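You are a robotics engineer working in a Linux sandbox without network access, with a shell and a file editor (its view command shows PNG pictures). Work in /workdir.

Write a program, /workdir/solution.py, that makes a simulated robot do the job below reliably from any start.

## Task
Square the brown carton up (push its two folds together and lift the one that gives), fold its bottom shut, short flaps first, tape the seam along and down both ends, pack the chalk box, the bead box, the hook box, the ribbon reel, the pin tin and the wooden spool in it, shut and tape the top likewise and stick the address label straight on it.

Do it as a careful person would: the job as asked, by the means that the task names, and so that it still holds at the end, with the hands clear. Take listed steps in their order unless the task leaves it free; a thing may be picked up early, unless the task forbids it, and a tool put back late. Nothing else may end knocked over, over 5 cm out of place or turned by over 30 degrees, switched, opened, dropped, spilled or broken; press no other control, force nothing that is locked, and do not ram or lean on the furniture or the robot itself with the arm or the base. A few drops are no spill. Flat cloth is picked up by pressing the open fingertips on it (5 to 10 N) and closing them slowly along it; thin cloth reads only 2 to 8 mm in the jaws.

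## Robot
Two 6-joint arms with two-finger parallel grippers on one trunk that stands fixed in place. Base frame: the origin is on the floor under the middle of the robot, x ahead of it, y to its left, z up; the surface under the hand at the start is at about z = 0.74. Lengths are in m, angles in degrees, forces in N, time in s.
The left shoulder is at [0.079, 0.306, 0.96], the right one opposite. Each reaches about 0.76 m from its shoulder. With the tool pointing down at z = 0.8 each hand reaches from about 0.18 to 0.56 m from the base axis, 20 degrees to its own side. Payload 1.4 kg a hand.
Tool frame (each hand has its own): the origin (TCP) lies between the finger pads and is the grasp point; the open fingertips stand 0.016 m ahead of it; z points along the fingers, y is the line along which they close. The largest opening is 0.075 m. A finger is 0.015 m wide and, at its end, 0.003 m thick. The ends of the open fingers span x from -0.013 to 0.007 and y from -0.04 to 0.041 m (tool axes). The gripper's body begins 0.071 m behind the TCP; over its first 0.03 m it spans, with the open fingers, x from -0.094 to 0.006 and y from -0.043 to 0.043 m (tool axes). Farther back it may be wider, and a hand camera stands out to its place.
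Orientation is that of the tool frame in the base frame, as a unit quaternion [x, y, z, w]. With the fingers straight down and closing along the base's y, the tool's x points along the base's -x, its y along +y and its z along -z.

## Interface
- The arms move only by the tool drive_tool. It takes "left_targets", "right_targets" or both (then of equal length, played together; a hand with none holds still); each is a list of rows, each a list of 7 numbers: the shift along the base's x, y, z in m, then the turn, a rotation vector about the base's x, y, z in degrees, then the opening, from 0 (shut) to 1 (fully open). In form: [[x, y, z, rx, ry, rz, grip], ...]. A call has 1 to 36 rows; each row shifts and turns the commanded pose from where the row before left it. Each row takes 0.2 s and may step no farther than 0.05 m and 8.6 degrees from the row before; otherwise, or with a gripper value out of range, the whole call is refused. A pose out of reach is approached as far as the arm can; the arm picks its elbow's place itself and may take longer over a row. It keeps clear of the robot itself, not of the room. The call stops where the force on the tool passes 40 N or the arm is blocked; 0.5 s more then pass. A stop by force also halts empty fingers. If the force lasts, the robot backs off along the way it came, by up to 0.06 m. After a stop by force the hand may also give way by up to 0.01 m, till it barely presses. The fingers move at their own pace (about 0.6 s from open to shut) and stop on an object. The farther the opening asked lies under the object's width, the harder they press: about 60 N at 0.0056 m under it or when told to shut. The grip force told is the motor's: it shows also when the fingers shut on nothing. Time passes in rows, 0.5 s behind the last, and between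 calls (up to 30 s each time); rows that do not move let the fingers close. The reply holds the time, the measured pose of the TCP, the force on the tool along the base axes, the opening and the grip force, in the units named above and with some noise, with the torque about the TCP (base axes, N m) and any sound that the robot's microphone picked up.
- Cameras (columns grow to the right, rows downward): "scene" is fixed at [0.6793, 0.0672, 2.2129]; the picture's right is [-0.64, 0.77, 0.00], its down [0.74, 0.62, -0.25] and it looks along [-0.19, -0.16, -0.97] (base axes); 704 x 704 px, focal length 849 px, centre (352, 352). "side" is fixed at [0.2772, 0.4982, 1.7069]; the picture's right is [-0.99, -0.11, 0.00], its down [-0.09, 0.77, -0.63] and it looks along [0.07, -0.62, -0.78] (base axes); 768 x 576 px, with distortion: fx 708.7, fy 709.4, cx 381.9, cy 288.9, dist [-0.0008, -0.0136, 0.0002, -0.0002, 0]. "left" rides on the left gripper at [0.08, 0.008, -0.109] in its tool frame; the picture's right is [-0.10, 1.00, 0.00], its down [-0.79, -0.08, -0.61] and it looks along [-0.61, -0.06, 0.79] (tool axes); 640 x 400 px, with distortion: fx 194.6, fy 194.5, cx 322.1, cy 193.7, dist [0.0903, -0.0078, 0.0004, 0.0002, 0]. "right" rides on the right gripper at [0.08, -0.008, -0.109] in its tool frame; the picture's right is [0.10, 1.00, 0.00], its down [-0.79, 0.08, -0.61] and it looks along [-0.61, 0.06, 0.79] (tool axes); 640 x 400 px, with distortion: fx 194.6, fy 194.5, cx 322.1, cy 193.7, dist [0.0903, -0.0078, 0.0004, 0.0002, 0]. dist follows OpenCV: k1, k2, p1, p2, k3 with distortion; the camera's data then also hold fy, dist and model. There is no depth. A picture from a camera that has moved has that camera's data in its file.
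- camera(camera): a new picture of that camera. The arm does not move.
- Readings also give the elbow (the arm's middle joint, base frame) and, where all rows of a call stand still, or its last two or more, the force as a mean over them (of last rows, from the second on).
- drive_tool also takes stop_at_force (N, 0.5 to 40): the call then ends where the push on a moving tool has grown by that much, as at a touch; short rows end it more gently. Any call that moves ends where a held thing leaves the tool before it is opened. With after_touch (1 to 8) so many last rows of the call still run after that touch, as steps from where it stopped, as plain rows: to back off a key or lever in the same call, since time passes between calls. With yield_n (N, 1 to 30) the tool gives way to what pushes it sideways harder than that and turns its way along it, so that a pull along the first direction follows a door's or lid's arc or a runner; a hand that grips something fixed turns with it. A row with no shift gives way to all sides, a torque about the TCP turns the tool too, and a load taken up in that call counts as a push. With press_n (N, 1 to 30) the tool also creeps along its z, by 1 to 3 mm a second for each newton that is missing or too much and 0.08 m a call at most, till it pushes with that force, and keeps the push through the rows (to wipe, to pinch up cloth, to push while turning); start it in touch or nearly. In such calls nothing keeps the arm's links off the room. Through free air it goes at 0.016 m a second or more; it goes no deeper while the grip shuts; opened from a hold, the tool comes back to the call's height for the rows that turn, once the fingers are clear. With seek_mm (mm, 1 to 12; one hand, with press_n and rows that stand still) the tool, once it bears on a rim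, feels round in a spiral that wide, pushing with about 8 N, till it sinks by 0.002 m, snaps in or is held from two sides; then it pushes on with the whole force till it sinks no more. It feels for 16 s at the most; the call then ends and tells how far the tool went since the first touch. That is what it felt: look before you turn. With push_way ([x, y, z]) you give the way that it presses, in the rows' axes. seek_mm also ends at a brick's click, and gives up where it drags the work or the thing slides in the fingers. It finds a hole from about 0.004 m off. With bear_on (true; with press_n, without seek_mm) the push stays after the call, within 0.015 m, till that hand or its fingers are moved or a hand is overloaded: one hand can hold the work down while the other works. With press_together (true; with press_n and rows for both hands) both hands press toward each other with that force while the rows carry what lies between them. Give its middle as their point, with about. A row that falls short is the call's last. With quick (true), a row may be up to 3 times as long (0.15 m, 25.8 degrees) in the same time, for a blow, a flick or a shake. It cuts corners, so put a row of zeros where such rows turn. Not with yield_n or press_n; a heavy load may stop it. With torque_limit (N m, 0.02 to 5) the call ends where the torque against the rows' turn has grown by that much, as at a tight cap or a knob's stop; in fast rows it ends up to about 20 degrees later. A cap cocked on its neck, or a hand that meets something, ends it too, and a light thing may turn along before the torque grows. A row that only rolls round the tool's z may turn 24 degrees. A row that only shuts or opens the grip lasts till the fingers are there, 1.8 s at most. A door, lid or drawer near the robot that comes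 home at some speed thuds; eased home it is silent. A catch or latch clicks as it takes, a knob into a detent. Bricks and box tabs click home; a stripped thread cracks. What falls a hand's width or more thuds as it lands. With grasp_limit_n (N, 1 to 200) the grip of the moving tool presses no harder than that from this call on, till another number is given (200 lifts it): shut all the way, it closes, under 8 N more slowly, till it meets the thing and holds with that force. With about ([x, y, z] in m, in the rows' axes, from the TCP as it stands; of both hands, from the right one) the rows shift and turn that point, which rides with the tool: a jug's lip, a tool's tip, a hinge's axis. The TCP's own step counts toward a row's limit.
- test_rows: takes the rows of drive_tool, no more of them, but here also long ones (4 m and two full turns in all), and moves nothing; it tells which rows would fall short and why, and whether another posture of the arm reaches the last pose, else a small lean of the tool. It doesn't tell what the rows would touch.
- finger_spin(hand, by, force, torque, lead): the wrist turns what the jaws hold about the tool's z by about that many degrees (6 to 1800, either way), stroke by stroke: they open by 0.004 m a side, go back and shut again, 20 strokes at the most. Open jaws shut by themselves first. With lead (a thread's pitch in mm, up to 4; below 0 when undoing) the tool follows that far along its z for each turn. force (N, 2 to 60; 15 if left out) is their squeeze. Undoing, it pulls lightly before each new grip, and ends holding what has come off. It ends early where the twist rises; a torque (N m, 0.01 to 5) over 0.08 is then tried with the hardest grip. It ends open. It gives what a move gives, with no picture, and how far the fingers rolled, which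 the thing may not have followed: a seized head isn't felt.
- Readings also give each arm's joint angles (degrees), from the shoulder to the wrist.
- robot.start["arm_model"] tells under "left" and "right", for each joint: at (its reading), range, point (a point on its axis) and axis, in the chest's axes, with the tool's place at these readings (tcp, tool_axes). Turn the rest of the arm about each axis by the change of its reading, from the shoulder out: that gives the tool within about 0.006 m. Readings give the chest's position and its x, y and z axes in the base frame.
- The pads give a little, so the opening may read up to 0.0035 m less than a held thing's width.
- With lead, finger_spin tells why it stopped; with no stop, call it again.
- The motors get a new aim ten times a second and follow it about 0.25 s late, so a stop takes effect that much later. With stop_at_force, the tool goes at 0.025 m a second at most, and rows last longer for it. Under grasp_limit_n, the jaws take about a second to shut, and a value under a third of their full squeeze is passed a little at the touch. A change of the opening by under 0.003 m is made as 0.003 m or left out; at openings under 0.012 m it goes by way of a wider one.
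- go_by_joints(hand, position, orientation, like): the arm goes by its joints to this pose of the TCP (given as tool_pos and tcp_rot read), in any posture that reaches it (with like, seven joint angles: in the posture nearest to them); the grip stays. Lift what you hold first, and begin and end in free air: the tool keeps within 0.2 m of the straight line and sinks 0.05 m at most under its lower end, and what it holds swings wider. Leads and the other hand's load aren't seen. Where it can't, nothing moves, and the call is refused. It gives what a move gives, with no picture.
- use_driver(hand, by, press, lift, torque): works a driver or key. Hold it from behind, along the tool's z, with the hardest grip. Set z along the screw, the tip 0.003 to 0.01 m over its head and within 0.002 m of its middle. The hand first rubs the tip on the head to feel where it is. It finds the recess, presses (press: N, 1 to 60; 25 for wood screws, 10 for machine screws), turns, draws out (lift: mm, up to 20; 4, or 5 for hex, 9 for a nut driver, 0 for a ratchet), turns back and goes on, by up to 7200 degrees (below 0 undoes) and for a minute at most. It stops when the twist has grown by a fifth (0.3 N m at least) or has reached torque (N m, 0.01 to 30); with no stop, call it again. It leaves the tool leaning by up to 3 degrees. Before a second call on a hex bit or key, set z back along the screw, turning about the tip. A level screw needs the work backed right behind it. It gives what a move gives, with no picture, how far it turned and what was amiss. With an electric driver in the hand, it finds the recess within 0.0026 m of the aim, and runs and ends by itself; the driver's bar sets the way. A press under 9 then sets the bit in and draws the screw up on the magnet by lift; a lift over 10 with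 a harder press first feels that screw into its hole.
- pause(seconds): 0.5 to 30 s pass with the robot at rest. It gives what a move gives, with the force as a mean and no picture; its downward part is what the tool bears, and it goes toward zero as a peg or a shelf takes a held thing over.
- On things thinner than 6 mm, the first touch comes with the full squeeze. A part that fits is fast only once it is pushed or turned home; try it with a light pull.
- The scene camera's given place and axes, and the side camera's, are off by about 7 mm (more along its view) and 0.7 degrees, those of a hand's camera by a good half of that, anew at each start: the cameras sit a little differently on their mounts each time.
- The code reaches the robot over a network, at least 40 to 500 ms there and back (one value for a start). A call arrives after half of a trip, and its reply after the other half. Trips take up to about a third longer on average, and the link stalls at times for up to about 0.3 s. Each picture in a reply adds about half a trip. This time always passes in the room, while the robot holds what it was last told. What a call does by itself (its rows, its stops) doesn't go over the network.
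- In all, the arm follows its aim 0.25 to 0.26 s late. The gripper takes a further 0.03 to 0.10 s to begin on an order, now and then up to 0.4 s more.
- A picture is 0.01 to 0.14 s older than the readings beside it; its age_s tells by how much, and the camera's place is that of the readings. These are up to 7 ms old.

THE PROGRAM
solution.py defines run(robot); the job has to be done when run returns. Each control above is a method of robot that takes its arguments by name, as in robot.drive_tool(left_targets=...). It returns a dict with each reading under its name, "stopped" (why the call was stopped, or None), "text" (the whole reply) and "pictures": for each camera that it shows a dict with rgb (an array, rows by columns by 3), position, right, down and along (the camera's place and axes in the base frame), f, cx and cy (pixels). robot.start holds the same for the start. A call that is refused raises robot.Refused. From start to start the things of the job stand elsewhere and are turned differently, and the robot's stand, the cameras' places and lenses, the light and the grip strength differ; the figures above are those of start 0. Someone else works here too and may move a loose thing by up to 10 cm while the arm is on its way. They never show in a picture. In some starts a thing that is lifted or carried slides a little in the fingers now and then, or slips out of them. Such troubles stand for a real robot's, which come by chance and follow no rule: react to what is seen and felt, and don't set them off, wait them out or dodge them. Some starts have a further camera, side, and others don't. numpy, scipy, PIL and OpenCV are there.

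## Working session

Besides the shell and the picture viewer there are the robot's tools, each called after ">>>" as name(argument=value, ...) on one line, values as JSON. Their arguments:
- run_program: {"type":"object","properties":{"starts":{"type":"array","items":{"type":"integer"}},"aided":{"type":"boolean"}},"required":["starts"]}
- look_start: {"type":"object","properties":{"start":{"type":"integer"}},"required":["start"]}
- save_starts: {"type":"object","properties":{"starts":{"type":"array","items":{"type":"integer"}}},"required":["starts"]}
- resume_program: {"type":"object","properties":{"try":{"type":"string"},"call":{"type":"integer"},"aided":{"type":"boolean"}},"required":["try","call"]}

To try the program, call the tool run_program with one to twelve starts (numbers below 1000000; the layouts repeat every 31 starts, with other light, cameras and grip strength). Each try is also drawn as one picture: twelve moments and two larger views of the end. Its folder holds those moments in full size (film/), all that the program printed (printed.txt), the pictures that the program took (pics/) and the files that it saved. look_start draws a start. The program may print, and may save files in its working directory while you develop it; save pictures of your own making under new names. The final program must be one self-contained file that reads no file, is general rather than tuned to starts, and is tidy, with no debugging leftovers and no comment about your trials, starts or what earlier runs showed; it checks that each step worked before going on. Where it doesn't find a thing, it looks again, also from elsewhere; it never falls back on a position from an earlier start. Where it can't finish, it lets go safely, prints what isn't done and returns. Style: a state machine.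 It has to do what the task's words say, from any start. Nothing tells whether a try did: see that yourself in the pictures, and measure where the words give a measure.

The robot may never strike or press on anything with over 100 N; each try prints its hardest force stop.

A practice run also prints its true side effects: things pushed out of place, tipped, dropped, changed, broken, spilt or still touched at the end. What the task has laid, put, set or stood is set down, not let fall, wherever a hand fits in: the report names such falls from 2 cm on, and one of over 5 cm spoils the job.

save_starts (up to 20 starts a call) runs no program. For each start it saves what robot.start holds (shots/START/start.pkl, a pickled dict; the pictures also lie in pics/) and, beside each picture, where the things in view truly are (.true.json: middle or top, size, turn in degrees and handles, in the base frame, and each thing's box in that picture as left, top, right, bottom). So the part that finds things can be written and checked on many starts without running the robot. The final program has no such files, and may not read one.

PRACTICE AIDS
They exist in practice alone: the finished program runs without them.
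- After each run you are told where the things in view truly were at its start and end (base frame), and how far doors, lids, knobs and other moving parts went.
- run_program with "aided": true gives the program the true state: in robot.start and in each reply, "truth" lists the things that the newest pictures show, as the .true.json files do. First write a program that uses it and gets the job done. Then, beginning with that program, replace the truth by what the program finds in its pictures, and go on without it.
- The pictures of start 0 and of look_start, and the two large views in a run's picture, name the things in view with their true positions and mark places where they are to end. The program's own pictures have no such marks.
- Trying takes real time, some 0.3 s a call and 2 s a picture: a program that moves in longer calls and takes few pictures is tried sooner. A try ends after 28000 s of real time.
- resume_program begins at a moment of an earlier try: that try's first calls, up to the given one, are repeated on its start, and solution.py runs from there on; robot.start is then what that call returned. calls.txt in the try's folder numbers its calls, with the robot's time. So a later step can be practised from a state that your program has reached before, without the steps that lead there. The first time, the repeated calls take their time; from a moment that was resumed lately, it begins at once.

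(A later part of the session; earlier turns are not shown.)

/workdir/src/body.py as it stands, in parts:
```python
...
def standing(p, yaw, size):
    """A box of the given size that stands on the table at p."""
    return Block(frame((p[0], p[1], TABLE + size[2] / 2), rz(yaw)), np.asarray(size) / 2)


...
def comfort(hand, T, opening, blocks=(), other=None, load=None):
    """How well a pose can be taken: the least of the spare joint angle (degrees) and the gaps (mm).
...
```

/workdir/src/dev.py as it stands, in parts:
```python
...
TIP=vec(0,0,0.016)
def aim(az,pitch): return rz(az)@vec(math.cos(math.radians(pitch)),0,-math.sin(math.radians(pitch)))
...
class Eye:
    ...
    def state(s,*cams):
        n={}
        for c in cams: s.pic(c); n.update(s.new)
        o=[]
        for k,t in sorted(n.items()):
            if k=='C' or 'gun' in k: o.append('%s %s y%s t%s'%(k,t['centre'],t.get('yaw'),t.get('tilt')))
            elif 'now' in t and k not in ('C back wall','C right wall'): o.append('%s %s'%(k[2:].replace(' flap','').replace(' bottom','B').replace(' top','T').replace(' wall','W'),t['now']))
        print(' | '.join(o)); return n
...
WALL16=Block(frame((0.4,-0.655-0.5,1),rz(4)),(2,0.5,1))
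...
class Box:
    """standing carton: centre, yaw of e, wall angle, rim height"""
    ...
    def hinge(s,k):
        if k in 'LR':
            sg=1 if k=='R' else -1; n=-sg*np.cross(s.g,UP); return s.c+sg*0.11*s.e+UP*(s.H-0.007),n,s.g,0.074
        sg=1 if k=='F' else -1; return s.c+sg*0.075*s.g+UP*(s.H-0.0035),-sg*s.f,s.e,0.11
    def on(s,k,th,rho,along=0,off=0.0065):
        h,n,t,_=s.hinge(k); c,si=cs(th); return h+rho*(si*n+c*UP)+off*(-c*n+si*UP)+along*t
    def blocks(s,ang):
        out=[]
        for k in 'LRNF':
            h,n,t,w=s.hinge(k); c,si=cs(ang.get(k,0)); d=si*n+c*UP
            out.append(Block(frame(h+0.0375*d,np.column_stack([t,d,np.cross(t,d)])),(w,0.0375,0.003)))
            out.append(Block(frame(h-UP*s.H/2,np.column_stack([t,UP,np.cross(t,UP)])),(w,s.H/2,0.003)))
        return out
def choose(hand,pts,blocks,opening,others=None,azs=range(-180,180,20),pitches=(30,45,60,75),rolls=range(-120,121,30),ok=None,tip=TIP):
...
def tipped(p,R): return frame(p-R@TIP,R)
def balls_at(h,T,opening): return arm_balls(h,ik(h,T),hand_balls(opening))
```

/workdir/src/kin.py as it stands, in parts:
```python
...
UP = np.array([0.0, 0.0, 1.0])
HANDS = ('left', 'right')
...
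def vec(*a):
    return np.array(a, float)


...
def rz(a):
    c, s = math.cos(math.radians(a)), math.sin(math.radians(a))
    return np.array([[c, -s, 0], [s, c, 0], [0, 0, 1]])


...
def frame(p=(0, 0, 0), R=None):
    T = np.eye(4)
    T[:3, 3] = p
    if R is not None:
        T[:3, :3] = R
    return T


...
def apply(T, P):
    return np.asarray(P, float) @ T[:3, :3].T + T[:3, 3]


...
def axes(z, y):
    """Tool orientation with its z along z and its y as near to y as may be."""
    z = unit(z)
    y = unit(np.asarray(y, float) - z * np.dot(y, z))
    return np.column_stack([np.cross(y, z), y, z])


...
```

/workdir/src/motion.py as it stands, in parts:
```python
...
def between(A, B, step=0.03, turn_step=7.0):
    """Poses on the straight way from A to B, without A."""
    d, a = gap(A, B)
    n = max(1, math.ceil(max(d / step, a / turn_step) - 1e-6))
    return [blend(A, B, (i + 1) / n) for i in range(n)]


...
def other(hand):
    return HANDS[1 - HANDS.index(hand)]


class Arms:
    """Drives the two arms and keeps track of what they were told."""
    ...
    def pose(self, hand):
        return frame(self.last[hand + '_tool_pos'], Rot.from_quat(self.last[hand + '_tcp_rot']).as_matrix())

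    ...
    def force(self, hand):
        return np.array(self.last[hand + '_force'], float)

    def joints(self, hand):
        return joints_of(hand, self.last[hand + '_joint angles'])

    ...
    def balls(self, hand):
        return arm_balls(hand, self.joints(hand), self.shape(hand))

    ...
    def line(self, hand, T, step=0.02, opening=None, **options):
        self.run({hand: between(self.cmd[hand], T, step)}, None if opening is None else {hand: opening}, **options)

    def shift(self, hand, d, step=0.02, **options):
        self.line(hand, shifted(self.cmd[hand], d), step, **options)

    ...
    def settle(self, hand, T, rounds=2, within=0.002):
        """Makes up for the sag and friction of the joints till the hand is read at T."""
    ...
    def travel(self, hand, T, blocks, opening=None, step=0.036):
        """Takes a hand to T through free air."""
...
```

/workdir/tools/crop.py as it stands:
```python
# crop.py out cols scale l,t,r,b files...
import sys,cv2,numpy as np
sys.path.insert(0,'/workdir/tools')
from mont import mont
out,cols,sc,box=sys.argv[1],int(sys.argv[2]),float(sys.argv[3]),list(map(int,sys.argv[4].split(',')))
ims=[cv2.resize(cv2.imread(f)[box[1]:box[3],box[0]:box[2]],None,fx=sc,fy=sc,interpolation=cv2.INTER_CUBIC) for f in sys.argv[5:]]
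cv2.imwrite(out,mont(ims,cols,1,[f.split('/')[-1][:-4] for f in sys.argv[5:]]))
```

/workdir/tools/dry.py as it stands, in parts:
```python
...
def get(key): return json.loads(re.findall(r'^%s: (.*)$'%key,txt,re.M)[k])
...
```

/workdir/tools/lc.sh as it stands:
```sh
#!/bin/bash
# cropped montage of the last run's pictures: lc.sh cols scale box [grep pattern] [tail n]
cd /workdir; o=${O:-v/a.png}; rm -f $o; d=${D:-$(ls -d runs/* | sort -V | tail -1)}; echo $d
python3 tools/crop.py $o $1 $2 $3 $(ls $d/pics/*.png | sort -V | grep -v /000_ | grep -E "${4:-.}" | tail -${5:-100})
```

```bash
cd /workdir && cat > solution.py <<'E'
import sys; sys.path.insert(0,'/workdir/src')
from dev import *
def run(robot):
    a=Arms(robot); eye=Eye(robot)
    print(np.round(a.joints('right')))
    a.shift('right',-0.04*a.cmd['right'][:3,2]+vec(-0.005,0,0.0)); eye.state('side')
    a.line('right',frame(a.cmd['right'][:3,3]+vec(-0.05,-0.05,0.01),a.cmd['right'][:3,:3]));  n=eye.state('side','scene')
    t=eye.t['C']; yaw=t['yaw']; c=vec(*t['centre'])+0.0767*rz(yaw)@vec(0,1,0)
    B=Box(c,yaw,90,0.179); table=[standing((0.4,0.25),0,(0.5,0.5,0.08))]
    th=[-15,0,45,90,135]; rho=0.055
    bl=[B.blocks(dict(L=max(t,0),R=max(t,0))) for t in th]
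    RL=choose('left',[B.on('L',t,rho) for t in th],bl,0,azs=range(-140,0,20),pitches=(45,55,65,75))
    oth=[balls_at('left',tipped(B.on('L',t,rho),RL),0) for t in th]
    RR=choose('right',[B.on('R',t,rho) for t in th],bl,0,oth,azs=range(0,160,20),pitches=(45,55,65,75))
    def P(t): return {'left':tipped(B.on('L',t,rho),RL),'right':tipped(B.on('R',t,rho),RR)}
    solid=[standing(B.c,B.yaw,(0.25,0.16,0.25))]
    for h in ('right','left'):
        T=P(-25)[h]; a.travel(h,T,solid+table,0); a.settle(h,T)
    eye.state('left','right')
    at=-25
    for to in (30,60,90,60,20,90,115,135,90,40,0):
        ts=np.linspace(at,to,abs(to-at)//5+1)[1:]; at=to
        a.run({h:[P(t)[h] for t in ts] for h in HANDS}); print(to,end=' '); eye.state('left','side')
E
sed -i 's/t=eye.t\[.C.\]/t=eye.t.get("C",dict(yaw=-81,centre=(0.343,-0.107,0.866)))/' solution.py; python3 tools/dry.py 036 2
```

```text
DRY: call 1 tight 4
DRY: call 2 tight 7
left 25 ((-80, 55, 0),)
right 13 ((80, 45, 90),)
DRY ok 15 calls 38 s
```

>>> resume_program(try="036_start16", call=88, aided=true)

```text
start 16: the program ran to its end; ended at 195 s after 43 calls; force stops 0; side effects: np carton right bottom is still touched; np carton front bottom is still touched; picture: runs/037_start16/film.png
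truly, at the start (base frame, m): brown carton middle [0.431, -0.122, 0.742], turned -86.0 degrees; chalk box middle [0.266, 0.022, 0.752], turned -166.0 degrees; brown carton inside top [0.387, -0.125, 0.818], turned -86.0 degrees; bead box middle [0.279, 0.111, 0.757], turned 15.0 degrees; hook box middle [0.496, 0.079, 0.75], turned 34.0 degrees; ribbon reel middle [0.31, 0.235, 0.754], turned 18.0 degrees; pin tin middle [0.382, 0.17, 0.753], turned -86.0 degrees; wooden spool middle [0.418, 0.228, 0.76], turned -174.0 degrees; address label middle [0.594, 0.14, 0.815], turned -86.0 degrees; brown carton left bottom flap middle [0.344, -0.093, 0.748], turned to 0.0 degrees (shut 90.0, open 0.0); brown carton front bottom flap middle [0.343, -0.128, 0.742], turned to 0.0 degrees (shut 90.0, open 0.0); spool rod middle [0.377, 0.305, 0.794], turned -86.0 degrees; brown carton left wall middle [0.429, -0.087, 0.748], turned to 2.0 degrees (shut 90.0, open 0.0); brown carton back bottom flap middle [0.353, -0.278, 0.751], turned to 0.0 degrees (shut 90.0, open 0.0); cone holder middle [0.284, 0.294, 0.757], turned -86.0 degrees; spool rod middle [0.418, 0.308, 0.794], turned -86.0 degrees
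truly, at the end (base frame, m): brown carton middle [0.332, -0.154, 0.902], turned -75.0 degrees; chalk box middle [0.24, 0.017, 0.752], turned 161.0 degrees; brown carton inside top [0.415, -0.13, 0.923], turned -75.0 degrees; bead box middle [0.279, 0.111, 0.757], turned 15.0 degrees; hook box middle [0.496, 0.079, 0.75], turned 34.0 degrees; ribbon reel middle [0.31, 0.235, 0.754], turned 18.0 degrees; pin tin middle [0.382, 0.17, 0.753], turned -86.0 degrees; wooden spool middle [0.418, 0.228, 0.76], turned -174.0 degrees; address label middle [0.594, 0.14, 0.815], turned -86.0 degrees; brown carton right bottom flap middle [0.453, -0.265, 0.979], turned to 5.8 degrees (shut 90.0, open 0.0); brown carton left bottom flap middle [0.396, -0.061, 0.958], turned to 11.0 degrees (shut 90.0, open 0.0); brown carton front bottom flap middle [0.336, -0.144, 0.987], turned to -26.9 degrees (shut 90.0, open 0.0); brown carton right wall middle [0.432, -0.283, 0.899], turned to 60.5 degrees (shut 90.0, open 0.0); brown carton left wall middle [0.377, -0.068, 0.876], turned to 60.5 degrees (shut 90.0, open 0.0); brown carton back bottom flap middle [0.5, -0.181, 0.957], turned to -3.4 degrees (shut 90.0, open 0.0); brown carton back wall middle [0.477, -0.196, 0.873], turned to 119.5 degrees (shut 90.0, open 0.0)
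truly, parts that move: brown carton left bottom flap turns from 90 (shut) to 0 (open) degrees: 0 at the start, 0 to 25.3 on the way, 11 at the end; brown carton front bottom flap turns from 90 (shut) to 0 (open) degrees: 0 at the start, -28.9 to 1.1 on the way, -26.9 at the end; brown carton left wall turns from 90 (shut) to 0 (open) degrees: 2 at the start, 2 to 89.3 on the way, 60.5 at the end; brown carton back bottom flap turns from 90 (shut) to 0 (open) degrees: 0 at the start, -14.5 to 13.5 on the way, -3.4 at the end; brown carton back wall turns from 90 (shut) to 0 (open) degrees: 107 at the start, 90.7 to 166.3 on the way, 119.5 at the end; brown carton right bottom flap turns from 90 (shut) to 0 (open) degrees: 0 at the start, -1.9 to 14.9 on the way, 5.8 at the end; brown carton right wall turns from 90 (shut) to 0 (open) degrees: 73 at the start, 13.7 to 89.3 on the way, 60.5 at the end; brown carton right top flap turns from 90 (shut) to 0 (open) degrees: 0 at the start, -1.1 to 0 on the way, -1.1 at the end
[ 34.  42.  51.  75.  -6. -63.]
C [0.339, -0.107, 0.866] y-81.0 t90 | backB 2.0 | frontB 1.1 | leftB 0.4 | leftW 88.8 | rightB -1.5
C [0.305, -0.109, 0.866] y-92.0 t85 | backB 2.0 | frontB 1.1 | leftB 0.4 | leftW 83.6 | rightB -1.5
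left 20 ((-80, 65, 0),)
right 19 ((80, 45, 0),)
C [0.326, -0.109, 0.866] y-92.0 t90 | backB 2.2 | frontB 1.1 | leftB 0.4 | leftT 0.0 | leftW 83.0 | rightB -1.5 | rightT 0.0
30 C [0.357, -0.101, 0.866] y-77.0 t90 | backB 0.2 | frontB -3.3 | leftB 13.5 | leftT 0.0 | leftW 66.1 | rightB 3.9
60 C [0.357, -0.093, 0.866] y-72.0 t90 | backB -2.1 | frontB -15.4 | leftB 23.0 | leftW 45.9 | rightB 5.7
90 C [0.362, -0.084, 0.866] y-70.0 t90 | backB -7.0 | frontB -23.0 | leftB 25.3 | leftW 27.7 | rightB 9.0
60 C [0.336, -0.098, 0.876] y-71.0 t97 | backB -6.4 | frontB -22.8 | leftB 14.5 | leftW 32.7 | rightB 9.1
20 C [0.331, -0.129, 0.896] y-77.0 t104 | backB -1.5 | frontB -22.4 | leftB 10.9 | leftW 58.4 | rightB 6.8 | rightT 0.0
90 C [0.357, -0.077, 0.866] y-73.0 t90 | backB -9.8 | frontB -21.4 | leftB 23.0 | leftW 23.0 | rightB 11.3
115 C [0.367, -0.073, 0.865] y-73.0 t88 | backB -11.6 | frontB -24.1 | leftB 21.7 | leftW 14.6 | rightB 12.2
135 C [0.373, -0.071, 0.863] y-73.0 t86 | backB -14.5 | frontB -27.4 | leftB 21.9 | leftW 13.6 | rightB 13.6
90 C [0.35, -0.08, 0.868] y-72.0 t91 | backB -14.0 | frontB -26.6 | leftB 15.8 | leftW 17.6 | rightB 14.9
40 C [0.325, -0.119, 0.897] y-71.0 t104 | backB -3.4 | frontB -28.9 | leftB 12.2 | leftW 45.5 | rightB 7.3 | rightT -1.1
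0 C [0.332, -0.154, 0.902] y-75.0 t106 | backB -3.4 | frontB -26.9 | leftB 11.0 | leftW 60.5 | rightB 5.8 | rightT -1.1
```

```bash
cd /workdir && tools/lc.sh 4 0.9 200,100,560,420 side
```

```text
runs/037_start16
```

View /workdir/v/a.png

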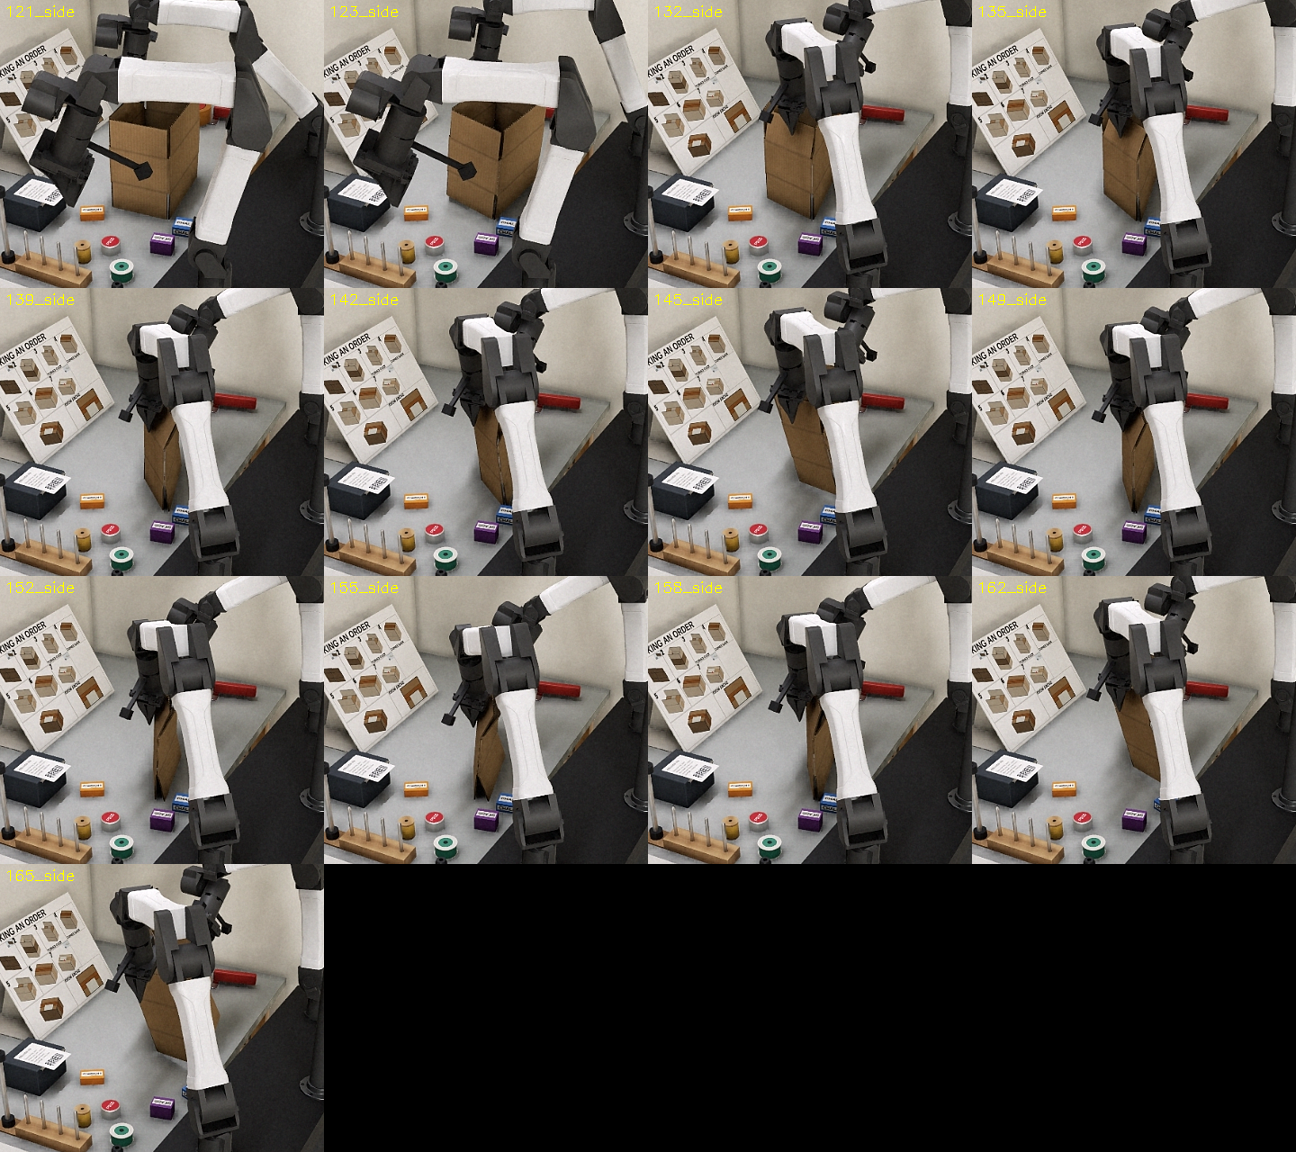

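```bash
cd /workdir && cat > solution.py <<'E'
import sys; sys.path.insert(0,'/workdir/src')
from dev import *
def run(robot):
    a=Arms(robot); eye=Eye(robot); a.opening['right']=0
    yaw=-81; c=vec(0.343,-0.107,0)+0.0767*rz(yaw)@vec(0,1,0)
    B=Box(c,yaw,90,0.179); table=[standing((0.4,0.25),0,(0.5,0.5,0.08))]
    th=[-15,0,45,90,135,150]; rho=0.055; al=0.035
    bl=[B.blocks(dict(L=max(t,0))) for t in th]
    oth=[a.balls('right')]*6
    RL=choose('left',[B.on('L',t,rho,al) for t in th],bl,0,oth,azs=range(-140,0,20),pitches=(35,45,55,65,75))
    def P(t): return tipped(B.on('L',t,rho,al),RL)
    solid=[standing(B.c,B.yaw,(0.25,0.16,0.25))]
    h='left'; T=P(-25); a.travel(h,T,solid+table,0); a.settle(h,T)
    at=-25
    for to in (30,60,0,90,0,115,30,140,40,155,20):
        ts=np.linspace(at,to,abs(to-at)//5+1)[1:]; at=to
        a.run({h:[P(t) for t in ts]}); print(to,a.force(h),end=' '); eye.state('left')
    eye.state('side')
E
python3 tools/dry.py 036 3
```

```text
left 0 ((-80, 35, -120),)
DRY ok 12 calls 50 s
```

>>> resume_program(try="036_start16", call=87, aided=true)

```text
start 16: the program ran to its end; ended at 203 s after 26 calls; force stops 0; side effects: np carton back bottom is still touched; picture: runs/038_start16/film.png
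truly, at the start (base frame, m): brown carton middle [0.431, -0.122, 0.742], turned -86.0 degrees; chalk box middle [0.266, 0.022, 0.752], turned -166.0 degrees; brown carton inside top [0.387, -0.125, 0.818], turned -86.0 degrees; bead box middle [0.279, 0.111, 0.757], turned 15.0 degrees; hook box middle [0.496, 0.079, 0.75], turned 34.0 degrees; ribbon reel middle [0.31, 0.235, 0.754], turned 18.0 degrees; pin tin middle [0.382, 0.17, 0.753], turned -86.0 degrees; wooden spool middle [0.418, 0.228, 0.76], turned -174.0 degrees; address label middle [0.594, 0.14, 0.815], turned -86.0 degrees; brown carton left bottom flap middle [0.344, -0.093, 0.748], turned to 0.0 degrees (shut 90.0, open 0.0); brown carton front bottom flap middle [0.343, -0.128, 0.742], turned to 0.0 degrees (shut 90.0, open 0.0); spool rod middle [0.377, 0.305, 0.794], turned -86.0 degrees; brown carton left wall middle [0.429, -0.087, 0.748], turned to 2.0 degrees (shut 90.0, open 0.0); brown carton back bottom flap middle [0.353, -0.278, 0.751], turned to 0.0 degrees (shut 90.0, open 0.0); cone holder middle [0.284, 0.294, 0.757], turned -86.0 degrees; spool rod middle [0.418, 0.308, 0.794], turned -86.0 degrees
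truly, at the end (base frame, m): brown carton middle [0.407, -0.219, 0.869], turned -82.0 degrees; chalk box middle [0.266, 0.022, 0.752], turned -166.0 degrees; brown carton inside top [0.482, -0.207, 0.915], turned -82.0 degrees; bead box middle [0.279, 0.111, 0.757], turned 15.0 degrees; hook box middle [0.496, 0.079, 0.75], turned 34.0 degrees; ribbon reel middle [0.31, 0.235, 0.754], turned 18.0 degrees; pin tin middle [0.382, 0.17, 0.753], turned -86.0 degrees; wooden spool middle [0.418, 0.228, 0.76], turned -174.0 degrees; address label middle [0.594, 0.14, 0.815], turned -86.0 degrees; brown carton back bottom flap middle [0.492, -0.097, 0.957], turned to 8.3 degrees (shut 90.0, open 0.0); brown carton left bottom flap middle [0.431, -0.046, 0.951], turned to -3.9 degrees (shut 90.0, open 0.0); brown carton back wall middle [0.5, -0.098, 0.869], turned to 45.0 degrees (shut 90.0, open 0.0); brown carton left wall middle [0.436, -0.049, 0.866], turned to 135.0 degrees (shut 90.0, open 0.0); brown carton front bottom flap middle [0.405, -0.218, 0.958], turned to 1.1 degrees (shut 90.0, open 0.0); brown carton right bottom flap middle [0.469, -0.268, 0.956], turned to -1.4 degrees (shut 90.0, open 0.0); brown carton left top flap middle [0.438, -0.05, 0.782], turned to 0.0 degrees (shut 90.0, open 0.0)
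truly, parts that move: brown carton left bottom flap turns from 90 (shut) to 0 (open) degrees: 0 at the start, -4.1 to 0.6 on the way, -3.9 at the end; brown carton front bottom flap turns from 90 (shut) to 0 (open) degrees: 0 at the start, 0 to 1.1 on the way, 1.1 at the end; brown carton left wall turns from 90 (shut) to 0 (open) degrees: 2 at the start, 2 to 135 on the way, 135 at the end; brown carton back bottom flap turns from 90 (shut) to 0 (open) degrees: 0 at the start, 0 to 13.5 on the way, 8.3 at the end; brown carton back wall turns from 90 (shut) to 0 (open) degrees: 107 at the start, 45 to 109.9 on the way, 45 at the end; brown carton right bottom flap turns from 90 (shut) to 0 (open) degrees: 0 at the start, -1.9 to 0 on the way, -1.4 at the end; brown carton right wall turns from 90 (shut) to 0 (open) degrees: 73 at the start, 70.1 to 124.3 on the way, 124.3 at the end; brown carton left top flap turns from 90 (shut) to 0 (open) degrees: 0 at the start, 0 to 0 on the way, 0 at the end
left 0 ((-80, 35, -120),)
30 [-2.3  4.8  1. ] C [0.349, -0.151, 0.867] y-82.0 t90 | backB 8.3 | frontB 1.1 | leftB 0.6 | leftW 102.6 | rightB -1.5
60 [-4.5  4.4  0.1] C [0.38, -0.202, 0.868] y-83.0 t89 | backB 8.5 | frontB 1.1 | leftB -2.5 | leftT 0.0 | leftW 123.6 | rightB -1.5
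0 [ 2.  -0.8 -0.6] C [0.382, -0.198, 0.866] y-82.0 t89 | backB 8.5 | frontB 1.1 | leftB -2.6 | leftW 124.3 | rightB -1.5
90 [-2.   7.7  6.5] C [0.406, -0.224, 0.869] y-83.0 t88 | backB 8.6 | frontB 1.1 | leftB -4.1 | leftT 0.0 | leftW 135.0 | rightB -1.5
0 [ 1.9  0.1 -0.4] C [0.406, -0.218, 0.868] y-81.0 t89 | backB 8.6 | backT 0.8 | frontB 1.1 | leftB -4.1 | leftW 135.0 | rightB -1.5
115 [-1.1  1.7  2.1] C [0.407, -0.226, 0.87] y-82.0 t88 | backB 8.4 | backT 1.1 | frontB 1.1 | leftB -4.0 | leftT 0.0 | leftW 134.8
30 [ 1.5 -0.6 -0.3] C [0.407, -0.219, 0.868] y-81.0 t89 | backB 8.5 | frontB 1.1 | leftB -4.0 | leftT 0.0 | leftW 135.0 | rightB -1.4
140 [ 0.  -0.6  0. ] C [0.407, -0.225, 0.87] y-82.0 t88 | backB 8.3 | backT 0.8 | frontB 1.1 | leftB -3.9 | leftT 0.0 | leftW 134.8
40 [ 1.8 -1.   0.1] C [0.407, -0.22, 0.869] y-82.0 t89 | backB 8.4 | frontB 1.1 | leftB -4.0 | leftT 0.0 | leftW 135.0 | rightB -1.4
155 [ 0.  -0.5  0.4] C [0.407, -0.225, 0.871] y-82.0 t88 | backB 8.2 | backT 0.7 | frontB 1.1 | leftB -3.8 | leftT 0.0 | leftW 134.7
20 [0.9 0.2 0.7] C [0.407, -0.219, 0.869] y-82.0 t89 | backB 8.3 | frontB 1.1 | leftB -3.9 | leftT 0.0 | leftW 135.0 | rightB -1.4
C [0.407, -0.219, 0.869] y-82.0 t89 | backB 8.3 | frontB 1.1 | leftB -3.9 | leftT 0.0 | leftW 135.0 | rightB -1.4
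```

```bash
cd /workdir && tools/lc.sh 4 0.55 40,0,600,400 left
```

```text
runs/038_start16
```

View /workdir/v/a.png

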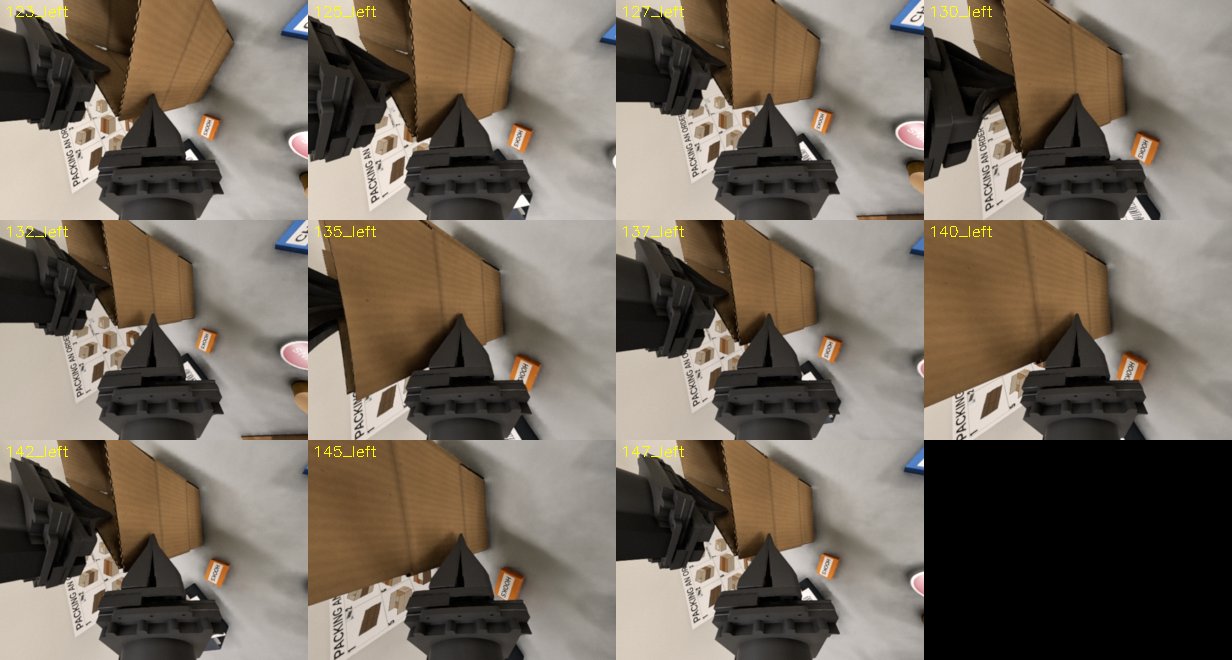

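```bash
cd /workdir
sed -n 88,93p runs/037_start16/calls.txt
cat >> src/dev.py <<'E'
def choose2(hand,pts,blocks,opening,others=None,azs=range(-180,180,20),p0s=(25,35),p1s=(45,55,65,75),rolls=range(-90,91,30),tip=TIP):
    """orientation path: pitch goes from p0 to p1"""
    best=(-99,None); n=len(pts)
    for az in azs:
        for r in rolls:
            for p0 in p0s:
                for p1 in p1s:
                    Rf=lambda s,az=az,r=r,p0=p0,p1=p1: axes(aim(az,p0+(p1-p0)*min(1,max(0,s))),aim(az+90,0))@rz(r)
                    m=99
                    for i in [n-1,0]+list(range(1,n-1)):
                        R=Rf(i/(n-1)); m=min(m,comfort(hand,frame(pts[i]-R@tip,R),opening,blocks[i],others and others[i]))
                        if m<=best[0]: break
                    if m>best[0]: best=(m,Rf,(az,p0,p1,r))
    print(hand,round(best[0]),best[2:],file=__import__('sys').stderr); return best[1]
E
cat > solution.py <<'E'
import sys; sys.path.insert(0,'/workdir/src')
from dev import *
def run(robot):
    a=Arms(robot); eye=Eye(robot)
    yaw=-81; c=vec(0.339,-0.107,0)+0.0767*rz(yaw)@vec(0,1,0)
    B=Box(c,yaw,90,0.179); table=[standing((0.4,0.25),0,(0.5,0.5,0.08)),WALL16]
    th=[-15,15,45,75,105,135]; rho=0.055
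    bl=[B.blocks(dict(L=max(t,0),R=max(t,0))) for t in th]
    RL=choose2('left',[B.on('L',t,rho) for t in th],bl,0,azs=range(-100,-40,15),rolls=(-30,0,30))
    oth=[balls_at('left',tipped(B.on('L',t,rho),RL((t+15)/150)),0) for t in th]
    RR=choose2('right',[B.on('R',t,rho) for t in th],bl,0,oth,azs=range(40,120,15),rolls=(-30,0,30))
    def P(t): return {'left':tipped(B.on('L',t,rho),RL((t+15)/150)),'right':tipped(B.on('R',t,rho),RR((t+15)/150))}
    solid=[standing(B.c,B.yaw,(0.235,0.16,0.255))]
    for h in ('right','left'):
        T=P(-25)[h]; a.travel(h,T,solid+table,0); a.settle(h,T)
    eye.state('left','right')
    at=-25
    for to in (10,40,70,95,0,115,135,30):
        ts=np.linspace(at,to,abs(to-at)//6+1)[1:]; at=to
        a.run({h:[P(t)[h] for t in ts] for h in HANDS}); print(to,end=' '); n=eye.state('left','right')
        if abs(n.get('C left wall',{}).get('now',90)-90)>25: return
E
python3 tools/dry.py 037 15
```

```text
88 146.1 s drive_tool
89 147.3 s pause
90 148.7 s drive_tool
91 149.0 s camera
92 150.7 s drive_tool
93 150.9 s cameraleft 24 ((-85, 35, 65, 0),)
right 13 ((85, 35, 55, 0),)
DRY: call 1 tight 6
DRY ok 10 calls 29 s
```

>>> resume_program(try="037_start16", call=91, aided=true)

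```text
start 16: the program crashed; ended at 179 s after 21 calls; force stops 1, the hardest at 48 N; side effects: np carton left is still touched; np carton right bottom is still touched; np carton left bottom is still touched; picture: runs/039_start16/film.png
truly, at the start (base frame, m): brown carton middle [0.431, -0.122, 0.742], turned -86.0 degrees; chalk box middle [0.266, 0.022, 0.752], turned -166.0 degrees; brown carton inside top [0.387, -0.125, 0.818], turned -86.0 degrees; bead box middle [0.279, 0.111, 0.757], turned 15.0 degrees; hook box middle [0.496, 0.079, 0.75], turned 34.0 degrees; ribbon reel middle [0.31, 0.235, 0.754], turned 18.0 degrees; pin tin middle [0.382, 0.17, 0.753], turned -86.0 degrees; wooden spool middle [0.418, 0.228, 0.76], turned -174.0 degrees; address label middle [0.594, 0.14, 0.815], turned -86.0 degrees; brown carton left bottom flap middle [0.344, -0.093, 0.748], turned to 0.0 degrees (shut 90.0, open 0.0); brown carton front bottom flap middle [0.343, -0.128, 0.742], turned to 0.0 degrees (shut 90.0, open 0.0); spool rod middle [0.377, 0.305, 0.794], turned -86.0 degrees; brown carton left wall middle [0.429, -0.087, 0.748], turned to 2.0 degrees (shut 90.0, open 0.0); brown carton back bottom flap middle [0.353, -0.278, 0.751], turned to 0.0 degrees (shut 90.0, open 0.0); cone holder middle [0.284, 0.294, 0.757], turned -86.0 degrees; spool rod middle [0.418, 0.308, 0.794], turned -86.0 degrees
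truly, at the end (base frame, m): brown carton middle [0.355, -0.12, 0.866], turned -74.0 degrees; chalk box middle [0.266, 0.022, 0.752], turned -166.0 degrees; brown carton inside top [0.43, -0.099, 0.909], turned -74.0 degrees; bead box middle [0.279, 0.111, 0.757], turned 15.0 degrees; hook box middle [0.496, 0.079, 0.75], turned 34.0 degrees; ribbon reel middle [0.31, 0.235, 0.754], turned 18.0 degrees; pin tin middle [0.382, 0.17, 0.753], turned -86.0 degrees; wooden spool middle [0.418, 0.228, 0.76], turned -174.0 degrees; address label middle [0.594, 0.14, 0.815], turned -86.0 degrees; brown carton right bottom flap middle [0.458, -0.181, 0.922], turned to 73.3 degrees (shut 90.0, open 0.0); brown carton left bottom flap middle [0.406, -0.018, 0.945], turned to 26.7 degrees (shut 90.0, open 0.0); brown carton left wall middle [0.402, -0.002, 0.864], turned to 82.0 degrees (shut 90.0, open 0.0); brown carton right wall middle [0.461, -0.217, 0.864], turned to 82.0 degrees (shut 90.0, open 0.0); brown carton back bottom flap middle [0.523, -0.094, 0.948], turned to -22.2 degrees (shut 90.0, open 0.0); brown carton front bottom flap middle [0.357, -0.12, 0.955], turned to -1.4 degrees (shut 90.0, open 0.0); brown carton back wall middle [0.508, -0.099, 0.862], turned to 98.0 degrees (shut 90.0, open 0.0)
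truly, parts that move: brown carton left bottom flap turns from 90 (shut) to 0 (open) degrees: 0 at the start, 0 to 26.7 on the way, 26.7 at the end; brown carton front bottom flap turns from 90 (shut) to 0 (open) degrees: 0 at the start, -2.5 to 1.1 on the way, -1.4 at the end; brown carton left wall turns from 90 (shut) to 0 (open) degrees: 2 at the start, 2 to 88.8 on the way, 82 at the end; brown carton back bottom flap turns from 90 (shut) to 0 (open) degrees: 0 at the start, -23.8 to 2 on the way, -22.2 at the end; brown carton back wall turns from 90 (shut) to 0 (open) degrees: 91.2 at the start, 91.2 to 100.6 on the way, 98 at the end; brown carton right bottom flap turns from 90 (shut) to 0 (open) degrees: -1.5 at the start, -1.5 to 73.3 on the way, 73.3 at the end; brown carton right wall turns from 90 (shut) to 0 (open) degrees: 88.8 at the start, 79.4 to 88.8 on the way, 82 at the end; brown carton right top flap turns from 90 (shut) to 0 (open) degrees: 0 at the start, 0 to 0 on the way, 0 at the end
left 24 ((-85, 35, 65, 0),)
right 13 ((85, 35, 55, 0),)
C [0.339, -0.107, 0.866] y-81.0 t90 | backB 2.0 | frontB 1.1 | leftB 0.4 | leftT 0.0 | leftW 88.8 | rightB -1.5 | rightT 0.0
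10 C [0.338, -0.101, 0.866] y-81.0 t90 | backB 2.0 | frontB 1.1 | leftB 4.8 | leftT 0.0 | leftW 86.4 | rightB 6.0
40 C [0.333, -0.105, 0.866] y-78.0 t90 | backB -2.5 | frontB 0.4 | leftB 14.7 | leftT 0.0 | leftW 81.7 | rightB 32.7
70 C [0.331, -0.106, 0.866] y-77.0 t90 | backB -13.0 | frontB -0.6 | leftB 17.1 | leftT 0.0 | leftW 79.5 | rightB 57.5
95 C [0.337, -0.105, 0.866] y-77.0 t90 | backB -23.8 | frontB -2.5 | leftB 26.0 | leftT 0.0 | leftW 79.4 | rightB 68.9
0 C [0.329, -0.129, 0.866] y-75.0 t90 | backB -9.3 | frontB -1.4 | leftB 10.5 | leftT 0.1 | leftW 81.8 | rightB 36.1
Traceback (most recent call last):
  File "solution.py", line 20, in run
    a.run({h:[P(t)[h] for t in ts] for h in HANDS}); print(to,end=' '); n=eye.state('left','right')
    ~~~~~^^^^^^^^^^^^^^^^^^^^^^^^^^^^^^^^^^^^^^^^^^
  File "/workdir/src/motion.py", line 94, in run
    raise Trouble(stop)
motion.Trouble: stopped in row 19 (right hand): the force on the tool passed its limit at 48 N (the readings are from after the stop); the commanded pose is now the measured one
```

```bash
cd /workdir && tools/lc.sh 4 0.55 40,0,600,400 'left|right'
```

```text
runs/039_start16
```

View /workdir/v/a.png

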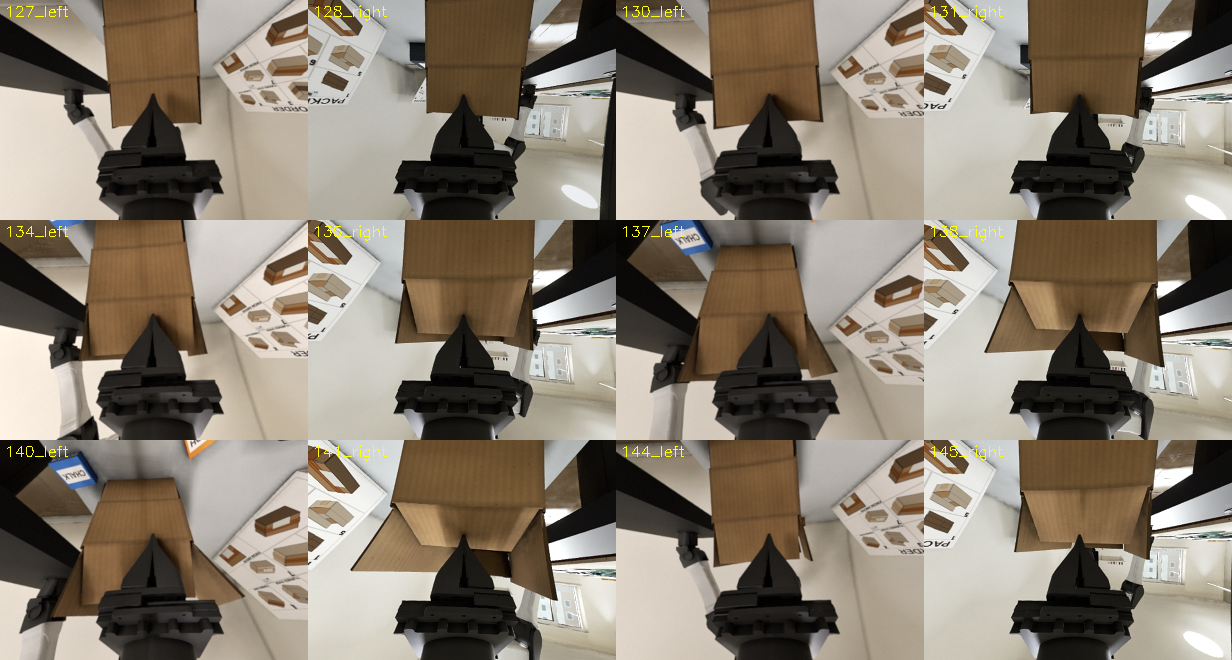

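```bash
cd /workdir && sed -n 91,103p runs/039_start16/calls.txt | tr '\n' ';'
cat > solution.py <<'E'
import sys; sys.path.insert(0,'/workdir/src')
from dev import *
def run(robot):
    a=Arms(robot); eye=Eye(robot)
    yaw=-81; c=vec(0.339,-0.107,0)+0.0767*rz(yaw)@vec(0,1,0)
    B=Box(c,yaw,90,0.179)
    def R(az,p): return axes(aim(az,p),aim(az+90,0))
    AZ={'left':-85,'right':85}; K={'left':'L','right':'R'}
    def at(h,x,z,p):
        hg,n,_,_=B.hinge(K[h]); return tipped(hg+x*n+z*UP,R(AZ[h],p))
    def go(h,*pts,step=0.008):
        path=[a.cmd[h]]
        for p in pts: path+=between(path[-1],at(h,*p),step)
        a.run({h:path[1:]})
    def st(tag,h):
        hg,n,_,_=B.hinge(K[h]); d=apply(a.pose(h),TIP)-hg
        print(tag,'tip',round(1000*d@n),round(1000*d[2]),a.force(h),end=' '); eye.state('left','right')
    for h in ('right','left'):
        o=other(h)
        go(o,(-0.03,-0.015,35),(-0.002,-0.015,35)); go(h,(-0.025,0.06,35)); st('ready',o)
        go(h,(0.03,0.055,38),(0.045,0.04,42)); st('45',h)
        go(h,(0.055,0.02,48),(0.055,-0.008,52)); st('90',h)
        go(h,(0.03,0.07,45)); st('up',h)
        go(h,(0.05,0.02,50),(0.05,-0.01,55),(0.04,-0.05,62)); st('135',h)
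        go(h,(0.04,0.0,55),(0.03,0.05,45),(-0.03,0.05,35)); st('up',h)
        go(o,(-0.03,-0.015,35))
    eye.state('side')
E
python3 tools/dry.py 039 8
```

```text
91 149.0 s camera;92 150.4 s pause;93 155.0 s drive_tool;94 159.2 s drive_tool;95 159.4 s camera;96 159.8 s camera;97 161.7 s drive_tool;98 162.0 s camera;99 162.4 s camera;100 164.3 s drive_tool;101 164.5 s camera;102 164.9 s camera;103 166.8 s drive_tool;DRY ok 17 calls 56 s
```

>>> resume_program(try="039_start16", call=94, aided=true)

```text
start 16: the program ran to its end; ended at 219 s after 42 calls; force stops 0; side effects: none; picture: runs/040_start16/film.png
truly, at the start (base frame, m): brown carton middle [0.431, -0.122, 0.742], turned -86.0 degrees; chalk box middle [0.266, 0.022, 0.752], turned -166.0 degrees; brown carton inside top [0.387, -0.125, 0.818], turned -86.0 degrees; bead box middle [0.279, 0.111, 0.757], turned 15.0 degrees; hook box middle [0.496, 0.079, 0.75], turned 34.0 degrees; ribbon reel middle [0.31, 0.235, 0.754], turned 18.0 degrees; pin tin middle [0.382, 0.17, 0.753], turned -86.0 degrees; wooden spool middle [0.418, 0.228, 0.76], turned -174.0 degrees; address label middle [0.594, 0.14, 0.815], turned -86.0 degrees; brown carton left bottom flap middle [0.344, -0.093, 0.748], turned to 0.0 degrees (shut 90.0, open 0.0); brown carton front bottom flap middle [0.343, -0.128, 0.742], turned to 0.0 degrees (shut 90.0, open 0.0); spool rod middle [0.377, 0.305, 0.794], turned -86.0 degrees; brown carton left wall middle [0.429, -0.087, 0.748], turned to 2.0 degrees (shut 90.0, open 0.0); brown carton back bottom flap middle [0.353, -0.278, 0.751], turned to 0.0 degrees (shut 90.0, open 0.0); cone holder middle [0.284, 0.294, 0.757], turned -86.0 degrees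; spool rod middle [0.418, 0.308, 0.794], turned -86.0 degrees
truly, at the end (base frame, m): brown carton middle [0.464, -0.196, 0.866], turned -20.0 degrees; chalk box middle [0.259, 0.019, 0.752], turned -171.0 degrees; brown carton inside top [0.49, -0.124, 0.911], turned -20.0 degrees; bead box middle [0.279, 0.111, 0.757], turned 15.0 degrees; hook box middle [0.496, 0.079, 0.75], turned 34.0 degrees; ribbon reel middle [0.31, 0.235, 0.754], turned 18.0 degrees; pin tin middle [0.382, 0.17, 0.753], turned -86.0 degrees; wooden spool middle [0.418, 0.228, 0.76], turned -174.0 degrees; address label middle [0.594, 0.14, 0.815], turned -86.0 degrees; brown carton front bottom flap middle [0.463, -0.197, 0.955], turned to -1.5 degrees (shut 90.0, open 0.0); brown carton front top flap middle [0.464, -0.196, 0.778], turned to 1.3 degrees (shut 90.0, open 0.0); brown carton left bottom flap middle [0.412, -0.101, 0.951], turned to 1.4 degrees (shut 90.0, open 0.0); brown carton left wall middle [0.411, -0.101, 0.866], turned to 66.8 degrees (shut 90.0, open 0.0); brown carton left top flap middle [0.411, -0.101, 0.782], turned to 0.0 degrees (shut 90.0, open 0.0); brown carton right bottom flap middle [0.62, -0.179, 0.951], turned to 1.3 degrees (shut 90.0, open 0.0); brown carton right wall middle [0.62, -0.179, 0.866], turned to 66.8 degrees (shut 90.0, open 0.0)
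truly, parts that move: brown carton left bottom flap turns from 90 (shut) to 0 (open) degrees: 0 at the start, -0.8 to 9.6 on the way, 1.4 at the end; brown carton front bottom flap turns from 90 (shut) to 0 (open) degrees: 0 at the start, -1.7 to 6.2 on the way, -1.5 at the end; brown carton left wall turns from 90 (shut) to 0 (open) degrees: 2 at the start, 2 to 88.8 on the way, 66.8 at the end; brown carton back bottom flap turns from 90 (shut) to 0 (open) degrees: 0 at the start, -0.7 to 2 on the way, -0.4 at the end; brown carton back wall turns from 90 (shut) to 0 (open) degrees: 91.2 at the start, 91.2 to 121.7 on the way, 113.2 at the end; brown carton right bottom flap turns from 90 (shut) to 0 (open) degrees: -1.5 at the start, -1.5 to 3.5 on the way, 1.3 at the end; brown carton right wall turns from 90 (shut) to 0 (open) degrees: 88.8 at the start, 43 to 88.8 on the way, 66.8 at the end; brown carton right top flap turns from 90 (shut) to 0 (open) degrees: 0 at the start, 0 to 0 on the way, 0 at the end
ready tip -2 -15 [-2.  -0.2  0. ] C [0.339, -0.107, 0.866] y-81.0 t90 | backB 2.0 | frontB 1.1 | leftB 0.4 | leftT 0.0 | leftW 88.5 | rightB -1.5
45 tip 44 39 [ 1.9 -1.6  0.3] C [0.364, -0.071, 0.866] y-56.0 t90 | backB 0.6 | frontB 1.1 | leftB 0.4 | leftT 0.0 | leftW 50.8 | rightB 1.8
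90 tip 55 -7 [-1.3 -1.4  0.6] C [0.36, -0.059, 0.866] y-50.0 t90 | backB -0.7 | frontB 1.0 | leftB 0.4 | leftT 0.0 | leftW 43.0 | rightB 3.5
up tip 29 68 [ 0.6  0.8 -1.9] C [0.368, -0.102, 0.866] y-48.0 t90 | backB -0.4 | frontB 1.0 | leftB 0.4 | leftT 0.0 | leftW 62.3 | rightB 1.4
135 tip 52 -38 [-2.7 -3.3 12. ] C [0.411, -0.095, 0.866] y-32.0 t90 | frontB 6.2 | frontT -2.6 | leftB -0.8 | leftT 0.0 | leftW 58.3 | rightB 1.4
up tip -30 51 [-3.2  0.5 -0.7] C [0.412, -0.097, 0.866] y-33.0 t90 | backB -0.4 | frontB 1.5 | frontT -1.0 | leftB -0.0 | leftT 0.0 | leftW 59.9 | rightB 1.3
ready tip -3 -16 [ 2.6 -1.3  0.3] C [0.412, -0.097, 0.866] y-33.0 t90 | backB -0.4 | frontB 1.5 | frontT -1.0 | leftB 0.0 | leftT 0.0 | leftW 60.8 | rightB 1.3
45 tip 46 41 [-2.4  2.2 -0.4] C [0.432, -0.156, 0.866] y-22.0 t90 | backB -0.4 | frontB 1.5 | frontT -0.6 | leftB 1.2 | leftT 0.0 | leftW 65.1
90 tip 57 -4 [-2.4  2.   0.7] C [0.45, -0.18, 0.866] y-20.0 t90 | backB -0.4 | frontB 1.0 | frontT -0.2 | leftB 3.4 | leftT 0.0 | leftW 65.4
up tip 31 68 [ 1.1 -0.9  0.1] C [0.45, -0.18, 0.866] y-20.0 t90 | backB -0.4 | frontB 1.0 | frontT -0.2 | leftB 1.4 | leftT 0.0 | leftW 65.4
135 tip 60 -32 [-1.1  2.  10.4] C [0.461, -0.195, 0.866] y-20.0 t90 | backB -0.4 | frontB -1.7 | frontT 1.3 | leftB 9.6 | leftT 0.0 | leftW 65.6
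up tip -30 49 [ 1.3 -1.4 -0.2] C [0.464, -0.196, 0.866] y-20.0 t90 | frontB -1.5 | frontT 1.3 | leftB 1.4 | leftT 0.0 | leftW 66.8
C [0.464, -0.196, 0.866] y-20.0 t90 | frontB -1.5 | frontT 1.3 | leftB 1.4 | leftT 0.0 | leftW 66.8 | rightB 1.3
```

```bash
cd /workdir && tools/lc.sh 6 0.45 100,0,540,330 'left|right'
```

```text
runs/040_start16
```

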